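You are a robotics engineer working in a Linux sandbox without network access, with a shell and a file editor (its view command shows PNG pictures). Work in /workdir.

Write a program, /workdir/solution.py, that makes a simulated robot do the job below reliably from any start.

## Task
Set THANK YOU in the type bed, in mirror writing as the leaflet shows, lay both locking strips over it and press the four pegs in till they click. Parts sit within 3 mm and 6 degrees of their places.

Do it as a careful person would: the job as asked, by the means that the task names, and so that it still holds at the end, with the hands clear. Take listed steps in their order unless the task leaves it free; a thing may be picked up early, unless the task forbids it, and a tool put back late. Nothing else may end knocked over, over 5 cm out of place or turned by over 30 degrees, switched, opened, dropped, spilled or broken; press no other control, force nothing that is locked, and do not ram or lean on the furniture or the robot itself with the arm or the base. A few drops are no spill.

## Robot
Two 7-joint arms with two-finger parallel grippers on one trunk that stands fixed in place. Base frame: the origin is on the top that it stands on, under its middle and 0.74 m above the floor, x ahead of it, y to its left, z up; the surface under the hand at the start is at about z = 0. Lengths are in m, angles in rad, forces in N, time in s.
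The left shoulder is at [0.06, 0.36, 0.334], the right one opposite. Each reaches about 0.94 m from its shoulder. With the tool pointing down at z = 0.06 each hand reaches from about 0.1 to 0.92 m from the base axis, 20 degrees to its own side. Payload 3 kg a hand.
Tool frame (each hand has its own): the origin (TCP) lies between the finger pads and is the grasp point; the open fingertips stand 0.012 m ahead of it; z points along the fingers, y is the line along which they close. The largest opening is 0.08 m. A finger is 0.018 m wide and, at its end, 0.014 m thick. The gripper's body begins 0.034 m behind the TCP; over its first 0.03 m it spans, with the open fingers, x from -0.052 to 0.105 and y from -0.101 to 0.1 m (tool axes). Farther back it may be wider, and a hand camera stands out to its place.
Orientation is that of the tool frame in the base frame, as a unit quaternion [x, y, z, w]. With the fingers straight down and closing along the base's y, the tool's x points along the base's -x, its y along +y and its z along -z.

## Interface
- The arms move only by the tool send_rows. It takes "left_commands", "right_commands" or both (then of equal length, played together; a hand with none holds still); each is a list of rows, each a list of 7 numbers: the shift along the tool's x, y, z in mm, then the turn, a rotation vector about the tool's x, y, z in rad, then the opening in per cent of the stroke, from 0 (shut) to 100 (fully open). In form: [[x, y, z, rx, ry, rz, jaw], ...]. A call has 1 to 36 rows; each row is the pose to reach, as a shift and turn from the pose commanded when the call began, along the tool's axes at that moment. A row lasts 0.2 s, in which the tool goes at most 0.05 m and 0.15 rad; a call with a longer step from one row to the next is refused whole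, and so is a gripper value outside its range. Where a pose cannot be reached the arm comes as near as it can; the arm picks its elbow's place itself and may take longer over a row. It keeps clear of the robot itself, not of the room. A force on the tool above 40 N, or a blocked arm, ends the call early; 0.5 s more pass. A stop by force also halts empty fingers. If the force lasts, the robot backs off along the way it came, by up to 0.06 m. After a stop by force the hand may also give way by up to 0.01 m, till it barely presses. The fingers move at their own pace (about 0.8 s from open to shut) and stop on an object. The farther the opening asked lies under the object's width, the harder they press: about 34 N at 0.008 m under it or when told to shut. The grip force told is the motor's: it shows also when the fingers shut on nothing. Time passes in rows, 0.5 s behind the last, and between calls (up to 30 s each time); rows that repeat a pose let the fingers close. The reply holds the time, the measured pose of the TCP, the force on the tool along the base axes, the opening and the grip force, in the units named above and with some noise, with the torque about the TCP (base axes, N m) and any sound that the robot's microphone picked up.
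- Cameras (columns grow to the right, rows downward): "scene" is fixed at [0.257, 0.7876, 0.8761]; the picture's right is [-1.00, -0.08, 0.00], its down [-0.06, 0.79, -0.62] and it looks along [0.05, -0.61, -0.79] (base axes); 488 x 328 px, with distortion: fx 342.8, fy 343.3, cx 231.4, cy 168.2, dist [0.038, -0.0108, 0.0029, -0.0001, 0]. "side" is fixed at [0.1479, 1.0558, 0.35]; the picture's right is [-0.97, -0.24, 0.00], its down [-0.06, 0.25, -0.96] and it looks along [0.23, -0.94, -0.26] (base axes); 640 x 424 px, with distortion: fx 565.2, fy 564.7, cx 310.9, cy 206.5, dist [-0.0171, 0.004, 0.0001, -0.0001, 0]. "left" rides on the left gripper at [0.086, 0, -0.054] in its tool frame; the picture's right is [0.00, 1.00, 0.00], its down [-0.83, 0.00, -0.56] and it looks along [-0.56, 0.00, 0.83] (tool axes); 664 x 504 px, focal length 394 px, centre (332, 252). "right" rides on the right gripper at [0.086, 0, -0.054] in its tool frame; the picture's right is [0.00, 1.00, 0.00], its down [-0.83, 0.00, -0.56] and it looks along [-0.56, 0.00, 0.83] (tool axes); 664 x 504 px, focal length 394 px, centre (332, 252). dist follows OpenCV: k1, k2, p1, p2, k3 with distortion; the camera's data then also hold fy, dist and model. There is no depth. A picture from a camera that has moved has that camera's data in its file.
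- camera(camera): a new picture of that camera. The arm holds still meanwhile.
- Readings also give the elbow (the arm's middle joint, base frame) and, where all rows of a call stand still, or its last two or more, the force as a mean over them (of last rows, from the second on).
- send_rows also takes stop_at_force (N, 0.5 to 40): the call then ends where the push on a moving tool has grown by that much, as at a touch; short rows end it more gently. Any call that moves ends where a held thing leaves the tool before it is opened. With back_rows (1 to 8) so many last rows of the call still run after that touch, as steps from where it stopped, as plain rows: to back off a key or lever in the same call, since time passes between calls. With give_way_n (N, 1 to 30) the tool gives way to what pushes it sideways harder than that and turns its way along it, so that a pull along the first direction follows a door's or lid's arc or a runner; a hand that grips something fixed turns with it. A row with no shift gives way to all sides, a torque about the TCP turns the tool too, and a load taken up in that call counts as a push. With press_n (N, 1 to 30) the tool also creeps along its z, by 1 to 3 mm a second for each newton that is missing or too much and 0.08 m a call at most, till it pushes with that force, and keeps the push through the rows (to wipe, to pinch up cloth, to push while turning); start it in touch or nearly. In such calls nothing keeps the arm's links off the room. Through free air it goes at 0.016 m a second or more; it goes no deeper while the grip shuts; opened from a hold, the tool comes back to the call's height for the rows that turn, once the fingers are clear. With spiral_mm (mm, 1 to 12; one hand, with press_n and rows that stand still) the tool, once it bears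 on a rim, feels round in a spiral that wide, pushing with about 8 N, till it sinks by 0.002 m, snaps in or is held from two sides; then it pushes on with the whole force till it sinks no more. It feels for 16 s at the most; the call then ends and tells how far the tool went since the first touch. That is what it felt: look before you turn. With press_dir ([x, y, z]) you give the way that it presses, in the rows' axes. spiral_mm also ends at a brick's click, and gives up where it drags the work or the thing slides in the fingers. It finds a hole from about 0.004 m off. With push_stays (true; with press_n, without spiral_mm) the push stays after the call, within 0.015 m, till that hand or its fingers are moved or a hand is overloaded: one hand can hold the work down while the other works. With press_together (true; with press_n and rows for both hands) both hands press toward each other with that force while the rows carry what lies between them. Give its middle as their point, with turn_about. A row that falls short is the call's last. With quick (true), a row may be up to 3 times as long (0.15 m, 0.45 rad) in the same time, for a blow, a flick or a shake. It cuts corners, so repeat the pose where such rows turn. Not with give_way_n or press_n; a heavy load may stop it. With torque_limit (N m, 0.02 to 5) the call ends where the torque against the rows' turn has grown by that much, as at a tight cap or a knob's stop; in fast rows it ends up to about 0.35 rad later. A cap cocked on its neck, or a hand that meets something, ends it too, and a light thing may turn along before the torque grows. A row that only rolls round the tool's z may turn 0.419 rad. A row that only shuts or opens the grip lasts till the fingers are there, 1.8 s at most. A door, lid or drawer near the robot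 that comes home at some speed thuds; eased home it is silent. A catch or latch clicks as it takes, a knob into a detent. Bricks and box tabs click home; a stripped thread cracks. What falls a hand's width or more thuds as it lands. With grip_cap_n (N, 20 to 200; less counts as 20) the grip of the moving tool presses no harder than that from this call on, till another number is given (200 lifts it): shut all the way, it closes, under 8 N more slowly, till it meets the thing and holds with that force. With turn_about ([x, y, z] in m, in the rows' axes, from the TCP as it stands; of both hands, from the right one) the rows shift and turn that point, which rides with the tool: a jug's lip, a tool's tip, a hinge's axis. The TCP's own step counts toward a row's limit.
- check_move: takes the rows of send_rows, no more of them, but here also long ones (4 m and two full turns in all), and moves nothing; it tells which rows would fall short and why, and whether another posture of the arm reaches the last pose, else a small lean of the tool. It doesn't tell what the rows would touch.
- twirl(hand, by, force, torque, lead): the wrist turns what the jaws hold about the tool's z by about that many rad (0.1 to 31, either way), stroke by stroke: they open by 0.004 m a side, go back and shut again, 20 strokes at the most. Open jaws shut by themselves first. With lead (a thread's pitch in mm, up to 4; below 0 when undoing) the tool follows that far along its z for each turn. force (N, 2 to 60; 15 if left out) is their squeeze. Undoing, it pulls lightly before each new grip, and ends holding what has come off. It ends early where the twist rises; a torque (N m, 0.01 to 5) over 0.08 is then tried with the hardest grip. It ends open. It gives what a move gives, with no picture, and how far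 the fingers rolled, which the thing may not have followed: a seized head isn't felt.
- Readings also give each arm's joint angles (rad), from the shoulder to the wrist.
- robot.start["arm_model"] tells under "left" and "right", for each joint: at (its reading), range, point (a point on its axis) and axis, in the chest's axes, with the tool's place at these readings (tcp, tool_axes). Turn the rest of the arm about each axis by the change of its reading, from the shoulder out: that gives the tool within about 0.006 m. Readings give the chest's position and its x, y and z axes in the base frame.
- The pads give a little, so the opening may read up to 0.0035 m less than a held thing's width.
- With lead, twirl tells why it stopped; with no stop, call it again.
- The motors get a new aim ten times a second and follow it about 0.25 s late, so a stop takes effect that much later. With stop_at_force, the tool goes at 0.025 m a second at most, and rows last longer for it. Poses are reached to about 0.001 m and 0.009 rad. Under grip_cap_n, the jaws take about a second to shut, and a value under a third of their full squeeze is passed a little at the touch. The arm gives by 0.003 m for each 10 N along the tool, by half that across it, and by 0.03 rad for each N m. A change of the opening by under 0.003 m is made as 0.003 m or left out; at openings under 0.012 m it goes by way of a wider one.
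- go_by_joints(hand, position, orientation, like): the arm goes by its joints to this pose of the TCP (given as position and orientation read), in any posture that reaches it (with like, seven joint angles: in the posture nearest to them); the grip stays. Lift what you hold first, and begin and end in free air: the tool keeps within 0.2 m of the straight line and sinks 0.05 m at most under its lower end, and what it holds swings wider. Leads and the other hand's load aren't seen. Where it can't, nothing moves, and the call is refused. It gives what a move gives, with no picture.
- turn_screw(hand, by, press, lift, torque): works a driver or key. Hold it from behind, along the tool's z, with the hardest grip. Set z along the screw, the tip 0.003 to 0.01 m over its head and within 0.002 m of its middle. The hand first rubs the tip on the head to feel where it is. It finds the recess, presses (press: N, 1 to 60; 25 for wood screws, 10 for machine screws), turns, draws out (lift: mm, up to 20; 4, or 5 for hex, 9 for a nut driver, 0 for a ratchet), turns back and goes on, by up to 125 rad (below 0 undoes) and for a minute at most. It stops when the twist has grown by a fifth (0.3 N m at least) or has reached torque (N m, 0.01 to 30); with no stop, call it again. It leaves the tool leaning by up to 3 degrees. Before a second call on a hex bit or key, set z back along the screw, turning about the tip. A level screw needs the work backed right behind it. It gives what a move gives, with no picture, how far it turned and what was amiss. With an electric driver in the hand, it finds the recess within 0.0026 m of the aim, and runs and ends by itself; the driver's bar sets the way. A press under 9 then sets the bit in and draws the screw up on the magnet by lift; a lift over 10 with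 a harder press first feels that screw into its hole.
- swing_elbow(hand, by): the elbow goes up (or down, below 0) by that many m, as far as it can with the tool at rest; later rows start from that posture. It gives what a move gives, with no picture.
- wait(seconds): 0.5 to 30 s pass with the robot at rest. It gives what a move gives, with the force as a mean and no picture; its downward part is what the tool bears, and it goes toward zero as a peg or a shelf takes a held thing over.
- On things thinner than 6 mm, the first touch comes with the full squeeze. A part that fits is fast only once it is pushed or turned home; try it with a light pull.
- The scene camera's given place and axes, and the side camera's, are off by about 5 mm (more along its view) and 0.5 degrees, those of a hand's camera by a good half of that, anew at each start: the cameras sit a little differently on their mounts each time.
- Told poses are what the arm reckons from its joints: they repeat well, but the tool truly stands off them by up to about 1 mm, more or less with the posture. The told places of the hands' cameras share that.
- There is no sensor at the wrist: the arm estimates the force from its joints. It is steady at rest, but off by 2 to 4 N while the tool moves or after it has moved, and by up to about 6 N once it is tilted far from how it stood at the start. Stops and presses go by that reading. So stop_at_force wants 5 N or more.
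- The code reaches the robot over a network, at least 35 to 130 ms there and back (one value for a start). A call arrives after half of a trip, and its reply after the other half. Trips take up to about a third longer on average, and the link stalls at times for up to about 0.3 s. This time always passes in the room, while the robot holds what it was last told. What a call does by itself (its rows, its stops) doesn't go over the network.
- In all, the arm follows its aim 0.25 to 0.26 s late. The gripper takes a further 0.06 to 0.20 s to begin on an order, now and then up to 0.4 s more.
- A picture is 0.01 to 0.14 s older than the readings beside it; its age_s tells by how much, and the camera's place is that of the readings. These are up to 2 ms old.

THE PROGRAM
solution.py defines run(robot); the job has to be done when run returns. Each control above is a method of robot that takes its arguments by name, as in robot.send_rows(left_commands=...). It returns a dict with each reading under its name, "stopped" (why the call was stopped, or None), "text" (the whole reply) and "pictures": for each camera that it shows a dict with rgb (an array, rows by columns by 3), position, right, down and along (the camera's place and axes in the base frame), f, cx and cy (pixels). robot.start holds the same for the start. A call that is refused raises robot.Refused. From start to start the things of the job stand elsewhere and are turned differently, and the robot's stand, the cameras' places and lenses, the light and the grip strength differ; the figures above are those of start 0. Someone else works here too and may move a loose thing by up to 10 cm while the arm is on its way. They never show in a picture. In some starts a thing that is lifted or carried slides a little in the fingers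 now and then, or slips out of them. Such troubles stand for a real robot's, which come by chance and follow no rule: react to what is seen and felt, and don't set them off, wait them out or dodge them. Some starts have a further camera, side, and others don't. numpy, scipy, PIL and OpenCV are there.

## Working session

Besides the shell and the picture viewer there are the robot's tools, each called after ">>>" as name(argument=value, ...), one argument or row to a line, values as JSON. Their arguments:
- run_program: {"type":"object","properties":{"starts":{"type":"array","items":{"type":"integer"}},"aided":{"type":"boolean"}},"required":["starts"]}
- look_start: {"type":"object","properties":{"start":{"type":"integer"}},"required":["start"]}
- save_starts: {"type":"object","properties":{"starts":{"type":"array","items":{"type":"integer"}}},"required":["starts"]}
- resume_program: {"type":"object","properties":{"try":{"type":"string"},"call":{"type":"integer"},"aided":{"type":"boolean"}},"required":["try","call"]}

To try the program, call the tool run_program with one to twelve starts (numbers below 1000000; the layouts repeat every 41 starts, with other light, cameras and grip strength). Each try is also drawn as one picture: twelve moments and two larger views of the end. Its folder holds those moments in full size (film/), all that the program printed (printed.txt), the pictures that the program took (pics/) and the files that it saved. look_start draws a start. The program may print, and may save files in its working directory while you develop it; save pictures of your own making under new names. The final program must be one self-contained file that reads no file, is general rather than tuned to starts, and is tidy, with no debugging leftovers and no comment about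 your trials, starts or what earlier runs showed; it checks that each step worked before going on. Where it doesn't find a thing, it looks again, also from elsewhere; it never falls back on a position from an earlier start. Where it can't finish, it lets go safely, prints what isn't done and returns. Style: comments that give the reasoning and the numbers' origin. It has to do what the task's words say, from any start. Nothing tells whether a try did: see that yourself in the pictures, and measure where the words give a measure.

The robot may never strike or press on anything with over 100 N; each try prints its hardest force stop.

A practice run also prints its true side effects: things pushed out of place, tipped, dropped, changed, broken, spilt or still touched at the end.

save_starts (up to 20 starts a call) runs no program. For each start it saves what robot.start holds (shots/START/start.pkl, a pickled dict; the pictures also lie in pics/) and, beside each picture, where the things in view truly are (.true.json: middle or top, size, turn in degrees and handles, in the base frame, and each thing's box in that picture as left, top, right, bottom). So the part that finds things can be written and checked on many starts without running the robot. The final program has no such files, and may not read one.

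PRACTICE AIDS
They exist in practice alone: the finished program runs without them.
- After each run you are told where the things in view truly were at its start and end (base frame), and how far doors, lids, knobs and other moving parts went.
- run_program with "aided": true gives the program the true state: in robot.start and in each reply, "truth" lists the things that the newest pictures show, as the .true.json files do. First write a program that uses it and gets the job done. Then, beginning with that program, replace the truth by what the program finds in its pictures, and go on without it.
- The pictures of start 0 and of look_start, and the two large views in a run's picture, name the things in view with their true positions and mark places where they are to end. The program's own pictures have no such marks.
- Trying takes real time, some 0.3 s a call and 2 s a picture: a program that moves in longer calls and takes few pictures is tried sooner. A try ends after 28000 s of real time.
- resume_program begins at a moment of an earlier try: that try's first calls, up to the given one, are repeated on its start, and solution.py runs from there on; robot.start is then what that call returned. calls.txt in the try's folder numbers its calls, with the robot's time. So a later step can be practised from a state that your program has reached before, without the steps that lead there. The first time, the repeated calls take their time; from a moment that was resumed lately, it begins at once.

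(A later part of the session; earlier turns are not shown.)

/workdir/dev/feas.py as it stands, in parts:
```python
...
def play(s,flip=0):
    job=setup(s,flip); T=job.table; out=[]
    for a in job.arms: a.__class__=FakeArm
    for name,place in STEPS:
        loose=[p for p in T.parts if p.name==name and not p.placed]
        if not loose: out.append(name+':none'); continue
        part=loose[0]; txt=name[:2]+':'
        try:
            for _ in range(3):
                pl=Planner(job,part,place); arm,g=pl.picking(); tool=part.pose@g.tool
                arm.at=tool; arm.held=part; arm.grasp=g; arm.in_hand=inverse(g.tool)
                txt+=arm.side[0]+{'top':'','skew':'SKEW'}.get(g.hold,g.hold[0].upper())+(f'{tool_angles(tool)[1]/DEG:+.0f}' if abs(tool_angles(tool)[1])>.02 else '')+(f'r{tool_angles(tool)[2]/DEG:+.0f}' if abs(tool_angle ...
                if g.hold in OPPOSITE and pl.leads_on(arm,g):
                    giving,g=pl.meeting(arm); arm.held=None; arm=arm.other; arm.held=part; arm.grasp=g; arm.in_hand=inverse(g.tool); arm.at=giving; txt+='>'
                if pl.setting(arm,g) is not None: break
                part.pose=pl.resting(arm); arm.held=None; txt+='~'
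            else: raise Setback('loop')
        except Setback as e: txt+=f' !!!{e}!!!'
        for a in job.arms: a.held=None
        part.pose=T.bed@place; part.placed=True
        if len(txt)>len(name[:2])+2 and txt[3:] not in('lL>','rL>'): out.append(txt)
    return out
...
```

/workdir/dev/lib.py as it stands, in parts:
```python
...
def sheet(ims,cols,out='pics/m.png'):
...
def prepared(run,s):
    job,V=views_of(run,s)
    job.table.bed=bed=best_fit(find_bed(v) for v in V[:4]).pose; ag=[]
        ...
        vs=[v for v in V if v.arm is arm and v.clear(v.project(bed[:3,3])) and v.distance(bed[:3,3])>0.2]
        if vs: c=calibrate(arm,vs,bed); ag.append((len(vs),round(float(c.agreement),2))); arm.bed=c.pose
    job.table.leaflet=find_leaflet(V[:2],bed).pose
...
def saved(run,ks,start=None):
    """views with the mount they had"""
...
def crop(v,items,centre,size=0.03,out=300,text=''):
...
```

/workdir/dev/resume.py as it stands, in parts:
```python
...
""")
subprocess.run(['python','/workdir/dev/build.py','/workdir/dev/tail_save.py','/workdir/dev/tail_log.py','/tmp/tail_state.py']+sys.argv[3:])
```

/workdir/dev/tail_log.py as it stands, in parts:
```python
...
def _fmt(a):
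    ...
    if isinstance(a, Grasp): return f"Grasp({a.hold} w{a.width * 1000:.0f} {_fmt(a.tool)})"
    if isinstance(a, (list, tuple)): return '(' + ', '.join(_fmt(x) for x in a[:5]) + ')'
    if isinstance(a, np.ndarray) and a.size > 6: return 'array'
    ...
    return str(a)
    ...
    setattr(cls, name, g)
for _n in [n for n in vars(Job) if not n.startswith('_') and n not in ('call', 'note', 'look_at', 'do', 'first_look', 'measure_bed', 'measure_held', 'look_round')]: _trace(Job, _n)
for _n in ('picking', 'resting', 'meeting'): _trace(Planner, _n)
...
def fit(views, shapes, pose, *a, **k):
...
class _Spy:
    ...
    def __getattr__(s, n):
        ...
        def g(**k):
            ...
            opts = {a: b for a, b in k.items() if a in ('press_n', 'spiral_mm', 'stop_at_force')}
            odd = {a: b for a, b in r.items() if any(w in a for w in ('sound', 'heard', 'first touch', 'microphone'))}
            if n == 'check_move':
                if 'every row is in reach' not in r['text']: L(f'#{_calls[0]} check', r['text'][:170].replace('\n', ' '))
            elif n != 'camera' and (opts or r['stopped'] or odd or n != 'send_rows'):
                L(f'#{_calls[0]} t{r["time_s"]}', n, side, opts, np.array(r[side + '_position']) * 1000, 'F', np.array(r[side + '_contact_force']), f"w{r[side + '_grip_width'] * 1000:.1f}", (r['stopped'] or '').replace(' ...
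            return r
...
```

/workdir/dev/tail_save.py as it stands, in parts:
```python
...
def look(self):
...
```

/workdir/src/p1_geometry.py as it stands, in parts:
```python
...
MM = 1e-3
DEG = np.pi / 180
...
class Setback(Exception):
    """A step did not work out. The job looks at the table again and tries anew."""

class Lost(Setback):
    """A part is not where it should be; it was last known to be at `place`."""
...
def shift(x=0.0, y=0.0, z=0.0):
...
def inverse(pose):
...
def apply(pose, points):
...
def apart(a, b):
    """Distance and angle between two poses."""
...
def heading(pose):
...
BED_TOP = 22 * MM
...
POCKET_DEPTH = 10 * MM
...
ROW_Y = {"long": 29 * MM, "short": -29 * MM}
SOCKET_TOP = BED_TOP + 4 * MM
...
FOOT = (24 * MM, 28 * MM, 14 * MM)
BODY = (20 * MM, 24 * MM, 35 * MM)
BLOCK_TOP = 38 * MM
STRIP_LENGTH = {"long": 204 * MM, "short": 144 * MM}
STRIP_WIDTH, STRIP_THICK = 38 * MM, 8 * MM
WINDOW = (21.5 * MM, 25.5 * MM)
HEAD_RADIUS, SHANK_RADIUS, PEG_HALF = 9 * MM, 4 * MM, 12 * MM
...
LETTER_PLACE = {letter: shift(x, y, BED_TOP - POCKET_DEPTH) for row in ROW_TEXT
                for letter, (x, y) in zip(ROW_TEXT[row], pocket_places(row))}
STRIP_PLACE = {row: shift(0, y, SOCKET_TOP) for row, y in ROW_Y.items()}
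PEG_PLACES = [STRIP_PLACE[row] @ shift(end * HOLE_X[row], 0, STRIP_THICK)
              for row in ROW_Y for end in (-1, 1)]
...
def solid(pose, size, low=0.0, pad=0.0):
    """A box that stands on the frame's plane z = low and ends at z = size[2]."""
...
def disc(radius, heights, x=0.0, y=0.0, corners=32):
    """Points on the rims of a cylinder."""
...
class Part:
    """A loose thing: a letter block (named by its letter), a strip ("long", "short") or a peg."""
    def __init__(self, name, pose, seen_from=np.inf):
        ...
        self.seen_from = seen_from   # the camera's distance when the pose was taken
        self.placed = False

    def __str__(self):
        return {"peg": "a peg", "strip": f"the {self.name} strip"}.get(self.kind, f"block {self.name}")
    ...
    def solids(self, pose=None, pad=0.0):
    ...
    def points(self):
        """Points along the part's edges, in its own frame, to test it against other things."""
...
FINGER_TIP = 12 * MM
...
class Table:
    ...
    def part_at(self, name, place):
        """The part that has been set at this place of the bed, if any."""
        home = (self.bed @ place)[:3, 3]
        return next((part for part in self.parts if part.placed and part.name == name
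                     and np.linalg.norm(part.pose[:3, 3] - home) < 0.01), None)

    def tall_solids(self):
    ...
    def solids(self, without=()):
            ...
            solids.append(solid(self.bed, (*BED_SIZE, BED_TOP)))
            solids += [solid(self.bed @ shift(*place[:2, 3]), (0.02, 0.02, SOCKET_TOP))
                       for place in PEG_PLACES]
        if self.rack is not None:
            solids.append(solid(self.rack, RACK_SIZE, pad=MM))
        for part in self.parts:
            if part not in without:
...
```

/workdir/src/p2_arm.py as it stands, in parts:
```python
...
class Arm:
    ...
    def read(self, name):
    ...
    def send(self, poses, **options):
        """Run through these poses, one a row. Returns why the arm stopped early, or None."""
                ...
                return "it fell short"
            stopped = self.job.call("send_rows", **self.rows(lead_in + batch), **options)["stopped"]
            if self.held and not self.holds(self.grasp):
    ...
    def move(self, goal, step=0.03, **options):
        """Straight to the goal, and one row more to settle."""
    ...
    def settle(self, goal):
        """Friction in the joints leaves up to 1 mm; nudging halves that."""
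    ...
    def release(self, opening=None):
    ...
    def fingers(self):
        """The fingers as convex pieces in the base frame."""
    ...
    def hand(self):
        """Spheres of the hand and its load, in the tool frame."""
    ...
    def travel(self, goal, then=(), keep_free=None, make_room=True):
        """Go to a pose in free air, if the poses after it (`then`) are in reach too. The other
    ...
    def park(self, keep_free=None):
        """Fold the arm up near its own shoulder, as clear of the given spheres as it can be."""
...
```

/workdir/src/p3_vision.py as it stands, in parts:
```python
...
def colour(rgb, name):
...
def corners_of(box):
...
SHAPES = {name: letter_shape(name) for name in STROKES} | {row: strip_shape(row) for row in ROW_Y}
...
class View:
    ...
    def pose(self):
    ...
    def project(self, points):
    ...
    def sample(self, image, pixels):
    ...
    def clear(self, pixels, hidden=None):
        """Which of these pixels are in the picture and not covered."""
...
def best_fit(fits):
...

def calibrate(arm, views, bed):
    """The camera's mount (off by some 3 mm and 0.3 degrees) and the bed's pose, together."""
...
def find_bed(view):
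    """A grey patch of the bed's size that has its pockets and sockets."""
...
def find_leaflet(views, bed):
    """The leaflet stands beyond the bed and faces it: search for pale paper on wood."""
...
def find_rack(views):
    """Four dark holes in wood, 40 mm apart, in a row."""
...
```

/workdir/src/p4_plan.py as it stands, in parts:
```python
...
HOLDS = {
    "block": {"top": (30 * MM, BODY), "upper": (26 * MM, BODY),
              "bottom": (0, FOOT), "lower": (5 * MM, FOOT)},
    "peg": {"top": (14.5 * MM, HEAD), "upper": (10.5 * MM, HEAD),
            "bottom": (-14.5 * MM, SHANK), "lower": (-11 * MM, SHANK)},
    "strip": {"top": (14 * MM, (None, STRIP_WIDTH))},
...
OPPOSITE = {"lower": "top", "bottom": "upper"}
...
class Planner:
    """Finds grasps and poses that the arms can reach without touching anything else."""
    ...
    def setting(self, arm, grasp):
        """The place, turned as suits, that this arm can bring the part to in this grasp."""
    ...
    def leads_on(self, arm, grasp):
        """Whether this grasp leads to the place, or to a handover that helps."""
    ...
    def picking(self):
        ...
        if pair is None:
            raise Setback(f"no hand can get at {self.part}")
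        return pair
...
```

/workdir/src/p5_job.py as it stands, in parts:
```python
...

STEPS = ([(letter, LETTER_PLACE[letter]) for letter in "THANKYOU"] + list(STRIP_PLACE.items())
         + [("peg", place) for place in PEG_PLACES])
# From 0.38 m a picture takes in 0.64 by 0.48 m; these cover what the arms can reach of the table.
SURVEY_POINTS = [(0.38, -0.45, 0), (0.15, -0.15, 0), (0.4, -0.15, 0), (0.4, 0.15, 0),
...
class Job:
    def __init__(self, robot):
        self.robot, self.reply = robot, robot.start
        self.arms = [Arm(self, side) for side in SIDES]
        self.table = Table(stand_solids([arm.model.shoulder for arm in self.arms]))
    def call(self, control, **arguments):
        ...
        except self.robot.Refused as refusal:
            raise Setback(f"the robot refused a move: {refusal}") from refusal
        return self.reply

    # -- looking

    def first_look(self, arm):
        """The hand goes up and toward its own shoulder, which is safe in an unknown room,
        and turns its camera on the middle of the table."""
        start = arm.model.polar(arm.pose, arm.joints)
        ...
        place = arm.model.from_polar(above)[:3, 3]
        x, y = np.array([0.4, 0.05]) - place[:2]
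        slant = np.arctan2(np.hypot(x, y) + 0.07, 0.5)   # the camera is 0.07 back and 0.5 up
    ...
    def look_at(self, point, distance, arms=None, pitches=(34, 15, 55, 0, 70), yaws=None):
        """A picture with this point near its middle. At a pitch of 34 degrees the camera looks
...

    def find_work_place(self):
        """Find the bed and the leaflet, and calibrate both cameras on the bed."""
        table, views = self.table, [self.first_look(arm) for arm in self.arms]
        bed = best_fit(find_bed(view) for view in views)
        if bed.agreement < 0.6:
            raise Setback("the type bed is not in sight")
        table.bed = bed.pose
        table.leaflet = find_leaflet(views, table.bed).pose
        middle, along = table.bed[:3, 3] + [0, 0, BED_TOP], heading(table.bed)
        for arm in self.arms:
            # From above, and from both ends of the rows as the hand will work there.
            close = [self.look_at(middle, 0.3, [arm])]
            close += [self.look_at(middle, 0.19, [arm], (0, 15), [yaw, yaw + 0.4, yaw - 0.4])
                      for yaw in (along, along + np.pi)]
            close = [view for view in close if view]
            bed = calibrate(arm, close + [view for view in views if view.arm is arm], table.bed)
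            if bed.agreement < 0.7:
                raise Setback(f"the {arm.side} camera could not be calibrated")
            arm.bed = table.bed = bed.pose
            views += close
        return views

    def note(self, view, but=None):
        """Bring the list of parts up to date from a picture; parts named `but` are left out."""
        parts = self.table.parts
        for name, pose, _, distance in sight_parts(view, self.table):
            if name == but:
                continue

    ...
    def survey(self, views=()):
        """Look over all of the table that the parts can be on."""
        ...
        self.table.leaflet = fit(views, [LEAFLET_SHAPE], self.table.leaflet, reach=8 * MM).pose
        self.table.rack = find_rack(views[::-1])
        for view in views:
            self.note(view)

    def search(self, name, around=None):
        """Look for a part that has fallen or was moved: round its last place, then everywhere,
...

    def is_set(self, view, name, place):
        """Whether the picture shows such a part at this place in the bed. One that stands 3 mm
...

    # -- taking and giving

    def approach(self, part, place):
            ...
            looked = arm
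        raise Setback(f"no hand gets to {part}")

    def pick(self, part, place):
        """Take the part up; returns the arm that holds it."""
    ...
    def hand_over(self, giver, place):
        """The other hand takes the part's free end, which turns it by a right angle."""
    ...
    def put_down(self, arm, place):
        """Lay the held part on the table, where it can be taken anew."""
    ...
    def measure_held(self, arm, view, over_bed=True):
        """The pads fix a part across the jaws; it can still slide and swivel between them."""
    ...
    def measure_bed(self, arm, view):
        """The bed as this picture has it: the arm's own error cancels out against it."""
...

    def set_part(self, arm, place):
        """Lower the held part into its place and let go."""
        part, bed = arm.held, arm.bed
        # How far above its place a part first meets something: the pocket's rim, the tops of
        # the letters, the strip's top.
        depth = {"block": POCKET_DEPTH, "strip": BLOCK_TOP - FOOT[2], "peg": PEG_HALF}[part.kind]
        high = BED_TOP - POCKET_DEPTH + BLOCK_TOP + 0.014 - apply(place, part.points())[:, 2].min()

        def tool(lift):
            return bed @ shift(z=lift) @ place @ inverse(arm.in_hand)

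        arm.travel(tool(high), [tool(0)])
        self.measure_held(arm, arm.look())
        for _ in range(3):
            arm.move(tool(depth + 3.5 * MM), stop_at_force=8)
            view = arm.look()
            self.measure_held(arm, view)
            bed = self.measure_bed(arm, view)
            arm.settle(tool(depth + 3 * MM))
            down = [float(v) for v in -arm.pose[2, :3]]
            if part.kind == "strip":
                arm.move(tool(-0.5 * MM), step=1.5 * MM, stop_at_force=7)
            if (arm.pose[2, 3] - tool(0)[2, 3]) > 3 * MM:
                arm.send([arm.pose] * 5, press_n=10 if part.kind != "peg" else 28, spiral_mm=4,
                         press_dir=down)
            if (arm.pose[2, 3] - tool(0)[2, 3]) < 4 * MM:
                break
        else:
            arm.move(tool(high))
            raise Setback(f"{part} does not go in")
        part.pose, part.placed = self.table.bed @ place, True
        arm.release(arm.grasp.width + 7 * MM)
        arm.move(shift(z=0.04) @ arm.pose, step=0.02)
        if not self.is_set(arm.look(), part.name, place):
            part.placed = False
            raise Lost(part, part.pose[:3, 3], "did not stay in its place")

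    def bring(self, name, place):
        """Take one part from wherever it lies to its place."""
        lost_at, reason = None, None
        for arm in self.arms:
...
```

View /workdir/runs/019_start3/film.png

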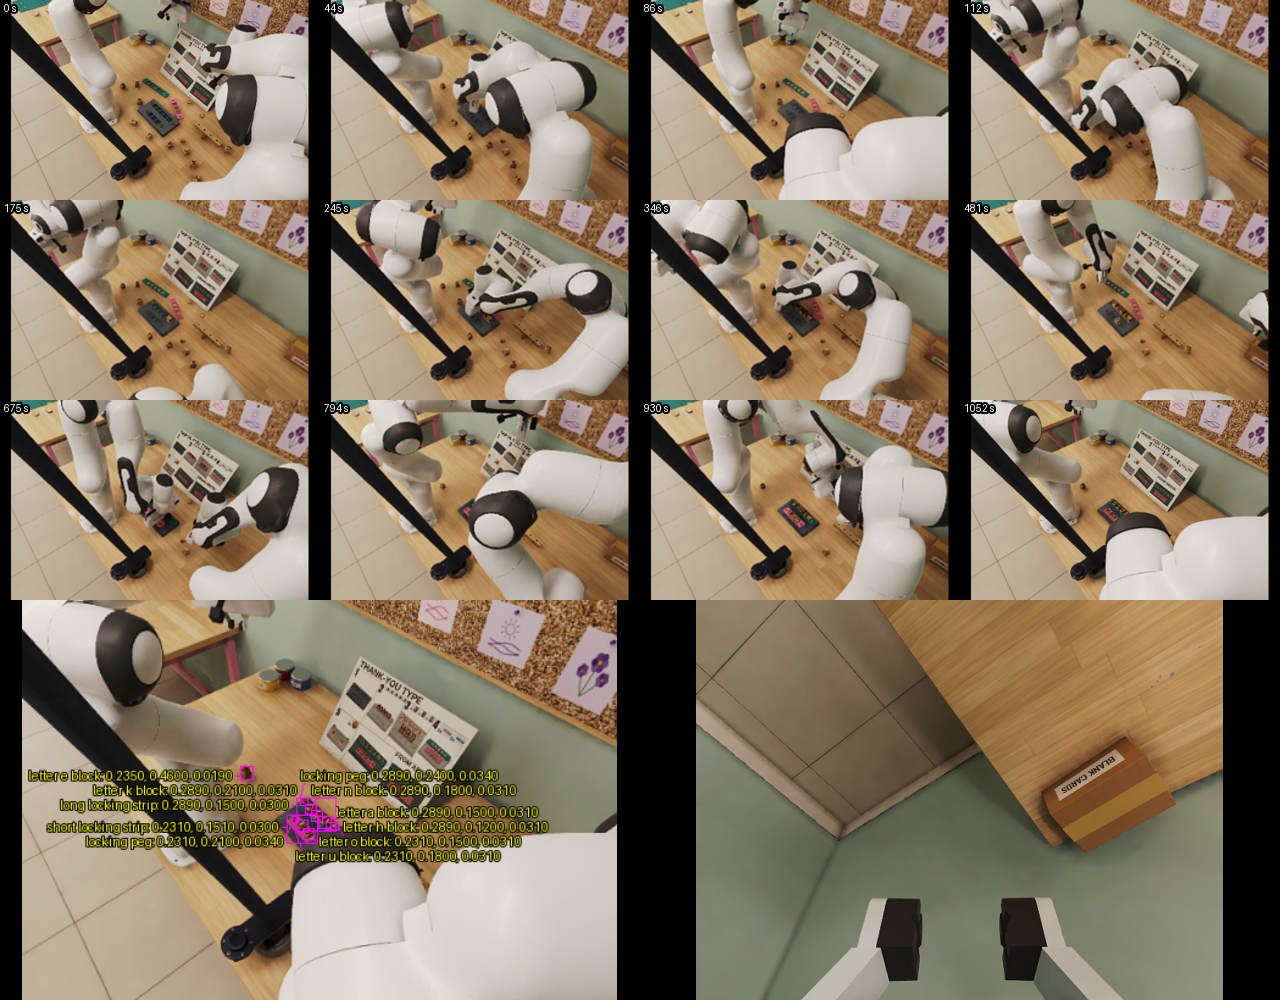

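```bash
cd /workdir && grep "press_n" runs/019_start3/log.txt | cut -c1-420 | sed 's/send_rows//; s/stopped in row . (\w* hand)//' ; grep check runs/019_start3/log.txt | cut -c1-200; tail -22 runs/019_start3/log.txt | cut -c1-170; awk '{print $4}' runs/019_start3/calls.txt | sort | uniq -c; grep -c "park" runs/019_start3/log.txt; python - <<'E'
import collections
t=0;d=collections.Counter()
for l in open('/workdir/runs/019_start3/calls.txt'):
    w=l.split()
    try: tt=float(w[1])
    except: continue
    d[w[3]]+=tt-t; t=tt
print(d)
E
```

```text
    #109 t163.6  right {'press_n': 10, 'spiral_mm': 4} [288.6  89.2  42.3] F [17.4 -6.   8.1] w23.2  {'the right tool went since the first touch': [-0.0011, -0.0002, -0.0001]}
    #137 t209.5  left {'press_n': 10, 'spiral_mm': 4} [289.4 118.3  41.8] F [0.5 0.1 0.8] w23.2 : it sank and bears again, or is held from two sides {'the left tool went since the first touch': [-0.0005, 0.0003, -0.008]}
    #165 t253.2  right {'press_n': 10, 'spiral_mm': 4} [289.6 149.5  41.8] F [-0.3  0.1 -0.3] w23.2 : it sank and bears again, or is held from two sides {'the right tool went since the first touch': [0.0002, -0.0009, 0.0002]}
    #215 t332.4  right {'press_n': 10, 'spiral_mm': 4} [289.2 179.7  41.2] F [1.3 0.1 2.1] w23.2 : it sank and bears again, or is held from two sides {'the right tool went since the first touch': [0.0001, -0.0004, -0.0081]}
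    #262 t388.2  right {'press_n': 10, 'spiral_mm': 4} [289.3 207.5  42.5] F [1.2 1.4 2.1] w23.2 : it sank and bears again, or is held from two sides {'the right tool went since the first touch': [-0.0003, -0.0007, -0.008]}
    #308 t453.5  right {'press_n': 10, 'spiral_mm': 4} [231.  119.5  41.9] F [ 1.9 -0.1  2.1] w23.2 : it sank and bears again, or is held from two sides {'the right tool went since the first touch': [-0.0008, -0.001, -0.008]}
    #362 t534.7  right {'press_n': 10, 'spiral_mm': 4} [231.  149.8  41.5] F [ 3.1  0.3 -0.1] w23.2 : it sank and bears again, or is held from two sides {'the right tool went since the first touch': [-0.0005, -0.0036, -0.0097]}
    #384 t575.7  right {'press_n': 10, 'spiral_mm': 4} [231.5 180.1  41.6] F [ 1.  -0.9  0.2] w23.2 : it sank and bears again, or is held from two sides {'the right tool went since the first touch': [-0.0001, 0.001, -0.0001]}
    #516 t771.8  right {'press_n': 28, 'spiral_mm': 4} [289.7 238.2  46.6] F [1.8 0.8 1.6] w16.8 : it sank and bears again, or is held from two sides {'the right tool went since the first touch': [-0.0003, 0.0007, -0.0109], 'heard': 'snap'}
    #560 t849.5  right {'press_n': 28, 'spiral_mm': 4} [289.6  59.4  46.4] F [1.6 0.4 2.8] w16.4 : it sank and bears again, or is held from two sides {'the right tool went since the first touch': [0.0, 0.0011, -0.0123], 'heard': 'snap'}
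    #622 t950.7  right {'press_n': 28, 'spiral_mm': 4} [231.5 208.5  46.6] F [0.7 0.6 1.3] w16.4 : it sank and bears again, or is held from two sides {'the right tool went since the first touch': [0.0, 0.0006, -0.0108], 'heard': 'snap'}
    #667 t1025.6  right {'press_n': 28, 'spiral_mm': 4} [231.5  90.4  46.2] F [0.7 0.7 0.9] w16.4 : it sank and bears again, or is held from two sides {'the right tool went since the first touch': [-0.0004, 0.0011, -0.0106], 'heard': 'snap'}
      #56 check right hand would fall short: row 35 (row 35: the arm would meet the other arm; short by 0.013 m and 0.035 rad; another posture of the arm reaches the last pose)
      #57 check right hand would fall short: row 20, 21 (row 20: the arm would meet the other arm; short by 0.021 m and 0.0 rad; another posture of the arm reaches the last pose)
        #64 check left hand would fall short: row 17, 18, 19, 20, 21, 22 (row 17: the arm would meet the other arm; short by 0.033 m and 0.105 rad; another posture of the arm reaches the l
        #65 check left hand would fall short: row 22, 23, 24, 25, 26, 27, 28 (row 22: the arm would meet the other arm; short by 0.014 m and 0.035 rad; another posture of the arm reaches t
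        #66 check left hand would fall short: row 25, 26, 27, 28, 29, 30, 31 (row 25: the arm would meet the other arm; short by 0.02 m and 0.052 rad; another posture of the arm reaches th
        #67 check left hand would fall short: row 29, 30, 31, 32, 33, 34, 35 (row 29: the arm would meet the other arm; short by 0.014 m and 0.035 rad; another posture of the arm reaches t
        #68 check left hand would fall short: row 17, 18, 19, 20, 21, 22 (row 17: the arm would meet the other arm; short by 0.021 m and 0.07 rad; another posture of the arm reaches the la
        #69 check left hand would fall short: row 18, 19, 20, 21, 22, 23, 24 (row 18: the arm would meet the other arm; short by 0.023 m and 0.07 rad; another posture of the arm reaches th
        #70 check left hand would fall short: row 19, 20, 21, 22, 23, 24, 25, 26 (row 19: the arm would meet the other arm; short by 0.034 m and 0.105 rad; another posture of the arm reach
        #71 check left hand would fall short: row 21, 22, 23, 24, 25, 26, 27, 28, 29, 30 (row 21: the arm would meet the other arm; short by 0.021 m and 0.07 rad; another posture of the ar
    -> True 
  #678 is_set  view96 peg <[-90.  29.  34.] [-0.  0.  0.]>
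    fit (view96) dark moved [0. 0. 0.] [0. 0. 0.] 0.00 0
    fit (view96) brass moved [ 0.5 -0.3  0. ] [ 0. -0. -0.] 0.85 34
    -> True 
  #678 is_set  view96 peg <[90. 29. 34.] [-0.  0.  0.]>
    fit (view96) dark moved [0. 0. 0.] [0. 0. 0.] 0.00 0
    fit (view96) brass moved [ 0.9 -1.   0. ] [-0.  0.  0.] 1.00 18
    -> True 
  #678 is_set  view96 peg <[-60. -29.  34.] [-0.  0.  0.]>
    fit (view96) dark moved [0. 0. 0.] [0. 0. 0.] 0.00 0
    fit (view96) brass moved [ 0.4 -0.3  0. ] [ 0.  -0.  -0.2] 0.82 40
    -> True 
  #678 is_set  view96 peg <[ 60. -29.  34.] [-0.  0.  0.]>
    fit (view96) dark moved [0. 0. 0.] [0. 0. 0.] 0.00 0
    fit (view96) brass moved [0.1 0.8 0. ] [ 0.  -0.  -0.1] 0.47 40
    -> False 
  -> (peg) 
#678 park left
#680 park right
  #681 t1052.3 go_by_joints right {} [ 331.3 -548.2  420.3] F [0.3 0.7 0.5] w25.2  
END calls 681
     96 camera
    123 check_move
     27 go_by_joints
    435 send_rows
26
Counter({'send_rows': 942.1999999999995, 'go_by_joints': 84.10000000000036, 'check_move': 22.299999999999955, 'camera': 3.7000000000001982})
```

```bash
cd /workdir && grep -E "fit .*(grey|brass|green|pink)" runs/019_start3/log.txt | awk '{print $3,$(NF-1),$NF}' | tr '\n' ';'; echo; grep -A2 "is_set" runs/019_start3/log.txt | grep -E "fit.* red" | awk '{print $(NF-1),$NF}' | tr '\n' ';'; python - <<'E'
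exec(open('dev/lib.py').read())
V=saved('runs/019_start3',[96,74,80,78,79,72,73,71])
v=V[0]; bed=v.P['bed']; sh=SHAPES['peg']._replace(pieces=SHAPES['peg'].pieces[:1])
ims=[crop(v,[([sh],bed@p) for p in PEG_PLACES],apply(bed,[0,0,.04]),0.13,400,'96')]
ims+=[crop(v,[([sh],bed@PEG_PLACES[3])],apply(bed@PEG_PLACES[3],[0,0,0]),0.03,400,'96')]
for v,k in ((V[1],0),(V[2],1)): ims.append(crop(v,[([sh],bed@PEG_PLACES[k])],apply(bed@PEG_PLACES[k],[0,0,0]),0.03,400,str(v.number)))
for v in V[4:]:
    h=v.P['held']; ims.append(crop(v,[([SHAPES['peg']],v.tool@h[1])] if h else [],v.tool[:3,3]+v.tool[:3,2]*(0.01 if h else 0.04),0.035,400,str(v.number)))
sheet(ims,4)
E
```

```text
view2, 0.56 472;green 0.84 349;green 0.37 367;green 0.86 348;green 0.41 377;green 0.94 97;pink 0.87 315;pink 0.51 331;pink 0.89 315;pink 0.89 315;pink 1.00 83;brass 0.62 21;brass 0.48 23;brass 0.89 9;view71) 0.84 19;brass 0.97 29;brass 0.00 33;brass 0.72 29;brass 0.00 31;brass 0.81 27;brass 0.88 52;brass 0.90 10;view77) 0.84 19;brass 0.70 27;brass 0.00 35;brass 0.76 29;brass 0.00 33;brass 1.00 12;brass 0.90 10;view85) 0.95 20;brass 0.97 29;brass 0.00 37;brass 0.67 30;brass 0.55 31;brass 0.79 28;brass 0.00 5;view92) 0.73 15;brass 0.57 28;brass 0.08 37;brass 0.59 29;brass 0.22 32;brass 1.00 12;green 0.92 105;pink 0.81 89;brass 0.85 34;brass 1.00 18;brass 0.82 40;brass 0.47 40;
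0.96 68;0.97 94;0.96 75;0.93 90;0.96 89;0.91 90;0.86 235;0.94 176;0.98 66;1.00 94;0.99 84;0.97 100;0.92 92;0.94 69;0.90 147;0.94 121;
```

View /workdir/pics/m.png

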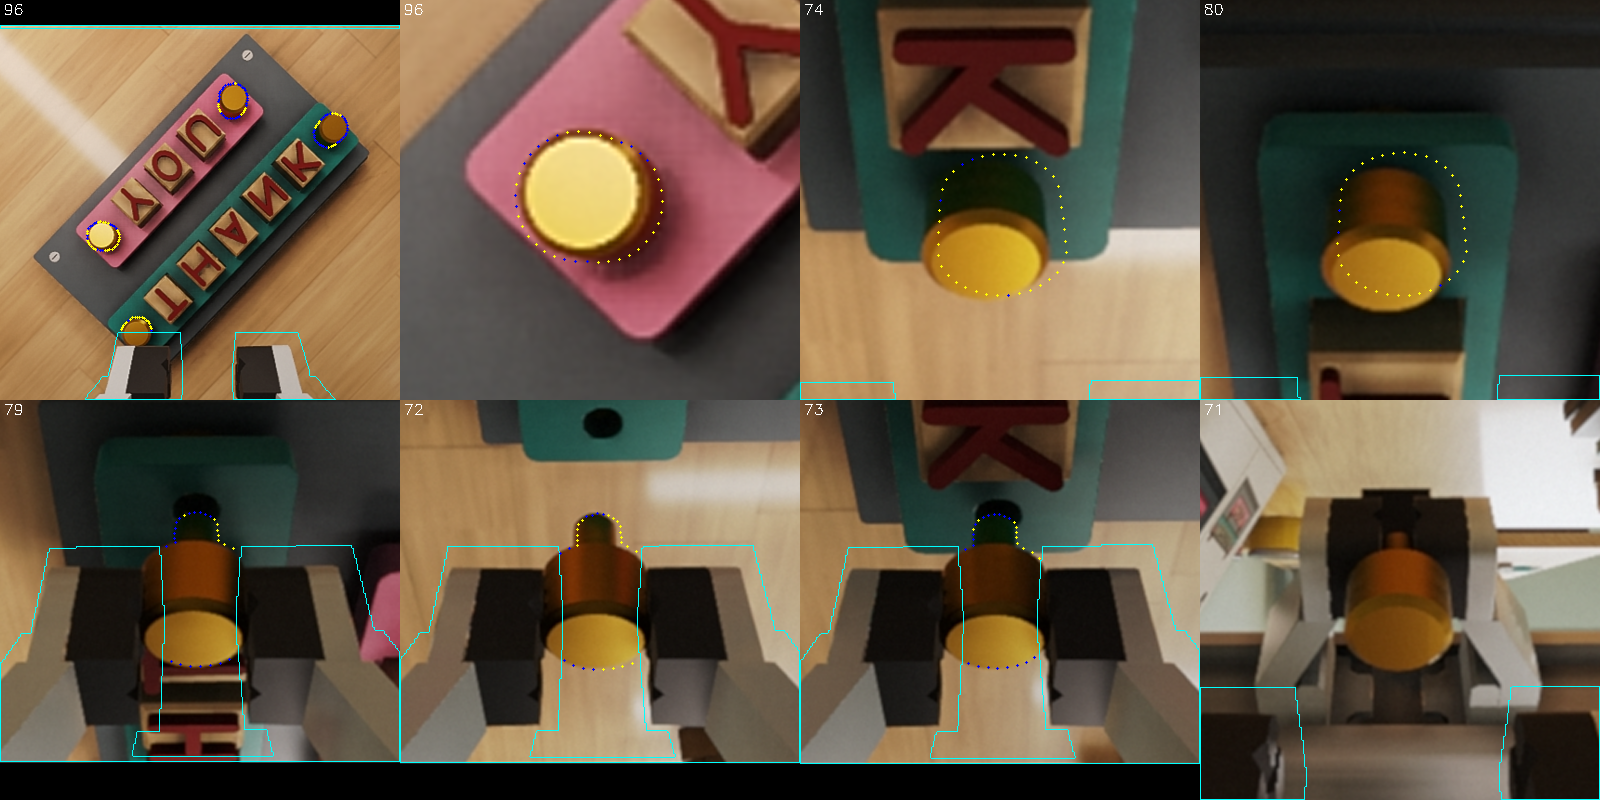

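```bash
cd /workdir && python - <<'E'
p='/workdir/src/p5_job.py'; s=open(p).read()
a=s.index("STEPS = ("); b=s.index("# From 0.38 m")
s=s[:a]+'''# The three steps of the task, each a list of parts and their places in the bed.
STEPS = [[(letter, LETTER_PLACE[letter]) for letter in "THANKYOU"], list(STRIP_PLACE.items()),
         [("peg", place) for place in PEG_PLACES]]
'''+s[b:]
s=s.replace('''        self.robot, self.reply = robot, robot.start
''','''        self.robot, self.reply, self.clicks = robot, robot.start, 0
''')
s=s.replace('''            raise Setback(f"the robot refused a move: {refusal}") from refusal
''','''            raise Setback(f"the robot refused a move: {refusal}") from refusal
        self.clicks += any(sound in str(self.reply.get("heard")) for sound in ("snap", "click"))
''')
s=s.replace('''    def first_look(self, arm):
        """The hand goes up and toward its own shoulder, which is safe in an unknown room,
        and turns its camera on the middle of the table."""''','''    def first_look(self, arm, point):
        """The hand goes up and toward its own shoulder, which is safe in an unknown room,
        and turns its camera on a point of the table."""''')
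s=s.replace("x, y = np.array([0.4, 0.05]) - place[:2]","x, y = point - place[:2]")
a=s.index("    def find_work_place(self):"); b=s.index("    def note(self")
s=s[:a]+'''    def find_work_place(self):
        """Find the bed and the leaflet, and calibrate both cameras. Returns the pictures."""
        views = []
        for point in ((0.4, 0.05), (0.35, 0.25), (0.35, -0.2), (0.2, 0.05), (0.55, 0.05)):
            with suppress(Setback):
                views += [self.first_look(arm, point) for arm in self.arms]
                bed = best_fit(find_bed(view) for view in views)
                if bed.agreement > 0.6:
                    self.table.bed = bed.pose
                    self.table.leaflet = find_leaflet(views, bed.pose).pose
                    return views + [view for arm in self.arms for view in self.calibrate(arm, views)]
        raise Setback("the type bed was not found")

    def calibrate(self, arm, views):
        """Look at the bed from above, and from both ends of the rows as the hand will work there."""
        middle, along = self.table.bed[:3, 3] + [0, 0, BED_TOP], heading(self.table.bed)
        close = [self.look_at(middle, 0.3, [arm])]
        close += [self.look_at(middle, 0.19, [arm], (0, 15), [yaw, yaw + 0.4, yaw - 0.4])
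                  for yaw in (along, along + np.pi)]
        close = [view for view in close if view]
        bed = fit_mount(arm, close + [view for view in views if view.arm is arm], self.table.bed)
        if bed.agreement < 0.65:
            arm.mount = np.eye(4)
            raise Setback(f"the {arm.side} camera could not be calibrated")
        arm.bed = self.table.bed = bed.pose
        return close

'''+s[b:]
s=s.replace('''        self.table.rack = find_rack(views[::-1])
        for view in views:
''','''        self.table.rack = next((rack for rack in (find_rack(views[::-1]), self.table.rack)
                                if rack is not None), None)
        self.table.parts = [part for part in self.table.parts if part.placed]
        for view in views:
''')
a=s.index("    def is_set(self"); b=s.index("    # -- taking and giving")
s=s[:a]+'''    def shows_set(self, view, name, place):
        """Whether the picture shows such a part at this place in the bed. One that stands 3 mm
        too high is seen about as far to the side."""
        home = self.measure_bed(view.arm, view) @ place
        if name == "peg":   # its wall mirrors the strip, but its top is plainly brass
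            ring = view.project(apply(home, disc(6 * MM, [PEG_HALF])))
            brass = colour(view.sample(view.rgb, ring[None]), "brass")[0] > 0.3
            return (brass & view.clear(ring)).mean() > 0.8
        covering = [corners_of(box) for part in self.table.parts
                    if part.placed and part.kind == "block" and name in ROW_Y
                    for box in part.solids(pad=MM)[1:]]
        found = fit([view], [SHAPES[name]], home, (0.005, 0.005, 0, 0, 0, 0.05), 2.5 * MM,
                    covering=covering)
        return found.agreement > 0.55 and apart(found.pose, home)[0] < 2.5 * MM

    def inspect(self, steps):
        """Look at the bed, from several sides if need be, and strike off what is not there."""
        doubtful = [step for step in steps if self.table.part_at(*step)]
        middle = self.table.bed[:3, 3] + [0, 0, 0.04]
        for yaw in heading(self.table.bed) + DEG * np.array([90, 0, 180, -90]):
            if view := doubtful and self.look_at(middle, 0.24, yaws=[yaw, yaw + 0.5, yaw - 0.5]):
                doubtful = [step for step in doubtful if not self.shows_set(view, *step)]
        for step in doubtful:
            self.table.parts.remove(self.table.part_at(*step))

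'''+s[b:]
a=s.index("    def set_part(self")
s=s[:a]+'''    def set_part(self, arm, place):
        """Lower the held part into its place and let go. Returns whether it went in."""
        part, bed, clicks = arm.held, arm.bed, self.clicks
        # How far above its place a part first meets something: the pocket's rim, the tops of
        # the letters, the strip's top.
        depth = {"block": POCKET_DEPTH, "strip": BLOCK_TOP - FOOT[2], "peg": PEG_HALF}[part.kind]
        high = LETTER_TOP + 0.014 - apply(place, part.points())[:, 2].min()

        def tool(lift):
            return bed @ shift(z=lift) @ place @ inverse(arm.in_hand)

        def height():
            return arm.pose[2, 3] - tool(0)[2, 3]

        arm.travel(tool(high), [tool(0)])
        self.measure_held(arm, arm.look())
        for _ in range(3):
            arm.move(tool(depth + 3.5 * MM), stop_at_force=8)
            view = arm.look()
            self.measure_held(arm, view)
            bed = self.measure_bed(arm, view)
            arm.settle(tool(depth + 3 * MM))
            if part.kind != "peg":
                arm.move(tool(-0.5 * MM), step=1.5 * MM, stop_at_force=7)
            # The play is 0.5 mm a side, less than the aim is good for: feel for the way in.
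            if height() > 2 * MM:
                arm.send([arm.pose] * 5, press_n=28 if part.kind == "peg" else 10, spiral_mm=4,
                         press_dir=(-arm.pose[2, :3]).tolist())
            # A peg that has not clicked yet stands higher, but is held by its hole.
            if height() < (6 * MM if part.kind == "peg" else 4 * MM):
                break
        else:
            arm.move(tool(high))
            return False
        part.pose, part.placed = self.table.bed @ place, True
        arm.release(arm.grasp.width + 7 * MM)
        arm.move(shift(z=0.04) @ arm.pose, step=0.02)
        if part.kind == "peg":
            part.placed = self.clicks > clicks or self.press(arm, bed @ place @ arm.grasp.tool)
        else:
            part.placed = self.shows_set(arm.look(), part.name, place)
        if not part.placed:
            raise Lost(part, part.pose[:3, 3], "did not stay in its place")
        return True

    def press(self, arm, grasp_pose):
        """A stiff peg slides in the pads before it clicks: push on its head with the shut fingers.
        Returns whether it clicked."""
        clicks = self.clicks
        touch = shift(z=PEG_HALF + FINGER_TIP - HOLDS["peg"]["top"][0]) @ grasp_pose
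        arm.opening = 0.0
        arm.move(shift(z=0.02) @ touch)
        for force in (25, 38):
            if self.clicks == clicks:
                # The arm gives by 3 mm for each 10 N, so it aims that much deeper.
                arm.move(shift(z=-0.3 * MM * force - 2 * MM) @ touch, step=MM, stop_at_force=force)
                arm.move(shift(z=0.012) @ touch)
        arm.move(shift(z=0.04) @ touch)
        return self.clicks > clicks

    def bring(self, name, place):
        """Take one part from wherever it lies to its place."""
        table, part, lost_at, reason = self.table, None, None, None
        for arm in self.arms:
            arm.failed = []
        for _ in range(8):
            try:
                arm = next((arm for arm in self.arms if arm.held), None)
                if arm is None:
                    loose = [each for each in table.parts if each.name == name and not each.placed]
                    if lost_at is not None or not loose:
                        around, lost_at = lost_at, None
                        part = self.search(name, around)
                    elif part not in loose:
                        part = min(loose, key=lambda each: (each.troubles, each.seen_from))
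                    arm = self.pick(part, place)
                planner = Planner(self, arm.held, place)
                if arm.grasp.hold in OPPOSITE and planner.leads_on(arm, arm.grasp):
                    arm = self.hand_over(arm, place)
                turned = planner.setting(arm, arm.grasp)
                if turned is not None and self.set_part(arm, turned):
                    return
                self.put_down(arm, place)
                reason = "it did not go in"
            except Lost as lost:
                table.parts.remove(lost.part)
                lost_at, reason = lost.place, lost
            except Unreachable as setback:
                part.troubles += 1
                reason = setback
                break
            except Setback as setback:
                reason = setback
        self.empty_hands(place)
        raise Setback(f"{Part(name, None)} is not in its place: {reason}")

    def empty_hands(self, place):
        """Lay down what is still held: in a free spot, or else right under the hand."""
        for arm in self.arms:
            if arm.held:
                with suppress(Setback):
                    self.put_down(arm, place)
            if arm.held:
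                with suppress(Setback):
                    above = arm.pose
                    arm.move(shift(z=0.014 - above[2, 3]) @ above, step=5 * MM, stop_at_force=6)
                    arm.release()
                    arm.move(above)

    def do_step(self, steps):
        """What cannot be done at once is tried again after the rest, from a fresh look."""
        for attempt in range(3):
            reasons = []
            if attempt:
                self.survey()
            for name, place in steps:
                if not self.table.part_at(name, place):
                    try:
                        self.bring(name, place)
                    except Setback as setback:
                        reasons.append(str(setback))
            self.inspect(steps)
            if all(self.table.part_at(*step) for step in steps):
                return
        raise Setback("; ".join(reasons) or "a part does not stay in its place")

    def do(self):
        try:
            self.survey(self.find_work_place())
            for steps in STEPS:
                self.do_step(steps)
            print("Done: THANK YOU is set, both strips lie over it and all four pegs clicked.")
        except Setback as setback:
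            missing = [str(Part(name, None)) for steps in STEPS for name, place in steps
                       if not self.table.part_at(name, place)]
            print(f"Not done ({setback}). Still to be set: {', '.join(missing)}.")
        for arm in self.arms:
            if self.table.leaflet is not None:
                with suppress(Setback):
                    arm.park()


def run(robot):
    Job(robot).do()
'''
s=s.replace('''        raise Setback(f"no hand gets to {part}")''','''        raise Unreachable(f"no hand gets to {part}")''')
open(p,'w').write(s)

p='/workdir/src/p4_plan.py'; s=open(p).read()
s=s.replace('raise Setback(f"no hand can get at {self.part}")','raise Unreachable(f"no hand can get at {self.part}")')
open(p,'w').write(s)
p='/workdir/src/p3_vision.py'; s=open(p).read()
s=s.replace('def calibrate(arm, views, bed):','def fit_mount(arm, views, bed):')
open(p,'w').write(s)
p='/workdir/src/p1_geometry.py'; s=open(p).read()
s=s.replace('''class Lost(Setback):''','''class Unreachable(Setback):
    """No hand can take a part where it lies."""


class Lost(Setback):''')
s=s.replace('''BLOCK_TOP = 38 * MM
''','''BLOCK_TOP = 38 * MM
LETTER_TOP = BED_TOP - POCKET_DEPTH + BLOCK_TOP
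''')
s=s.replace('''        self.placed = False
''','''        self.placed = False
        self.troubles = 0            # how often no hand got at it
''')
s=s.replace('''        """The part that has been set at this place of the bed, if any."""
        home = (self.bed @ place)[:3, 3]
        return next((part for part in self.parts if part.placed and part.name == name
                     and np.linalg.norm(part.pose[:3, 3] - home) < 0.01), None)
''','''        """The part that has been set at this place of the bed, if any."""
        return next((part for part in self.parts if part.placed and part.name == name
                     and apart(part.pose, self.bed @ place)[0] < 0.01), None)
''')
s=s.replace('''            solids += [solid(self.bed @ shift(*place[:2, 3]), (0.02, 0.02, SOCKET_TOP))
                       for place in PEG_PLACES]
''','''            solids += [solid(self.bed @ shift(*place[:2, 3]), (0.02, 0.02, SOCKET_TOP))
                       for place in PEG_PLACES]
            # Ink tins and a carton are kept along the wall, on both sides of the leaflet.
            solids += [solid(self.bed @ shift(x, 0.45), (0.6, 0.3, 0.08)) for x in (-0.75, 0.75)]
''')
open(p,'w').write(s)
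p='/workdir/dev/lib.py'; s=open(p).read()
s=s.replace("c=calibrate(","c=fit_mount(")
open(p,'w').write(s)
p='/workdir/dev/feas.py'; s=open(p).read()
s=s.replace("for name,place in STEPS:","for name,place in sum(STEPS,[]):")
open(p,'w').write(s)
p='/workdir/dev/tail_log.py'; s=open(p).read()
s=s.replace("'measure_held', 'look_round')","'measure_held', 'do_step', 'approach')")
s=s.replace("if isinstance(a, (list, tuple)): return","if isinstance(a, list) and a and isinstance(a[0], tuple): return f'[{len(a)} steps]'\n    if isinstance(a, (list, tuple)): return")
s=s.replace("""            odd = {a: b for a, b in r.items() if any(w in a for w in ('sound', 'heard', 'first touch', 'microphone'))}""","""            odd = {a[-11:]: b for a, b in r.items() if any(w in a for w in ('sound', 'heard', 'first touch', 'microphone'))}""")
s=s.replace("""(r['stopped'] or '').replace('; the commanded pose is now the measured one', ''), odd or '')""","""odd or '', (r['stopped'] or '').split('hand): ')[-1][:60])""")
s=s.replace("""L(f'#{_calls[0]} check', r['text'][:170].replace('\\n', ' '))""","""L(f'#{_calls[0]} check', side, len(k[side + '_commands']), r['text'].split('(')[-1][:80].replace('\\n', ' '))""")
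open(p,'w').write(s)
E
cat > dev/sum.py <<'E'
# sum.py runs... : one screen per try: only what was out of the ordinary
import sys,re,glob
for d in sys.argv[1:]:
  for d in sorted(glob.glob(f'/workdir/runs/{d}*')):
    L=open(d+'/log.txt').read().split('\n'); out=[]; cur=''
    calls=open(d+'/calls.txt').read().strip().split('\n')[-1].split()
    print('==',d.split('/')[-1],calls[:2],open(d+'/printed.txt').read().strip()[:300])
    last=''
    for i,l in enumerate(L):
        t=l.strip(); m=re.match(r'#(\d+) (\w+) +(\w*)',t)
        if m and m[2]=='bring': cur+=f' |{m[3]}#{m[1]}'
        elif m and m[2]=='grip':
            g=re.search(r'Grasp\((\w+) w(\d+) <\[.*?\] \[(.*?)\]',t); cur+=f' {m[3][0]}{"" if g[1]=="top" else g[1][:2]}'
        elif m and m[2] in('put_down','search','press','survey','examine','empty_hands','inspect'): cur+={'put_down':'~'}.get(m[2],' '+m[2].upper()+'#'+m[1])
        elif t.startswith('!!') and t!=last: cur+=f'\n   [{t[3:110]}]'; last=t
        elif t.startswith('-> False'): cur+=' False'
        elif 'heard' in t: cur+=' '+re.search(r"'heard': (.*?)[,}]",t)[1]
        elif ' check ' in t: cur+='x'
        elif 'spiral' in t: cur+='@'
        elif 'Traceback' in t: cur+='\n'+'\n'.join(L[-8:]); break
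        elif 'send_rows' in t and re.search(r'w[\d.]+ +\S',t) and 'changed by as much' not in t: cur+='\n   {'+t[:170]+'}'
        if m: last=''
    print(cur)
E
python dev/build.py dev/tail_save.py dev/tail_log.py; python dev/sum.py 019 | cut -c1-600; timeout 100 python dev/feas.py 0 3 6
```

```text
== 019_start3 ['681', '1052.3'] ['peg']
 SURVEY#28 |T#52xxxxxxxxxx r~ r@ |H#112 l@ |A#140 r@ |N#168 l~ r@ |K#218 r~ r@ |Y#265 r~ r@ |O#311 l~
   [Setback the left hand has no free way to [0.3 0.3 0.1]]~ r@ |U#365 r@ |long#387 l |short#415 l |peg#440 rup~ lsk~ llo r 'snap' |peg#519 llo r 'snap' |peg#563 rsk~ llo r 'snap' |peg#625 llo r 'snap' False
3 T:r~r A:r* N:l~r K:r-12~r Y:r-12*~r O:l+15~r pe:rSKEW~rL> pe:lSKEW~lL> 2s
6 N:r~r lo:lSKEW~l pe:rU~rL> 1s
```

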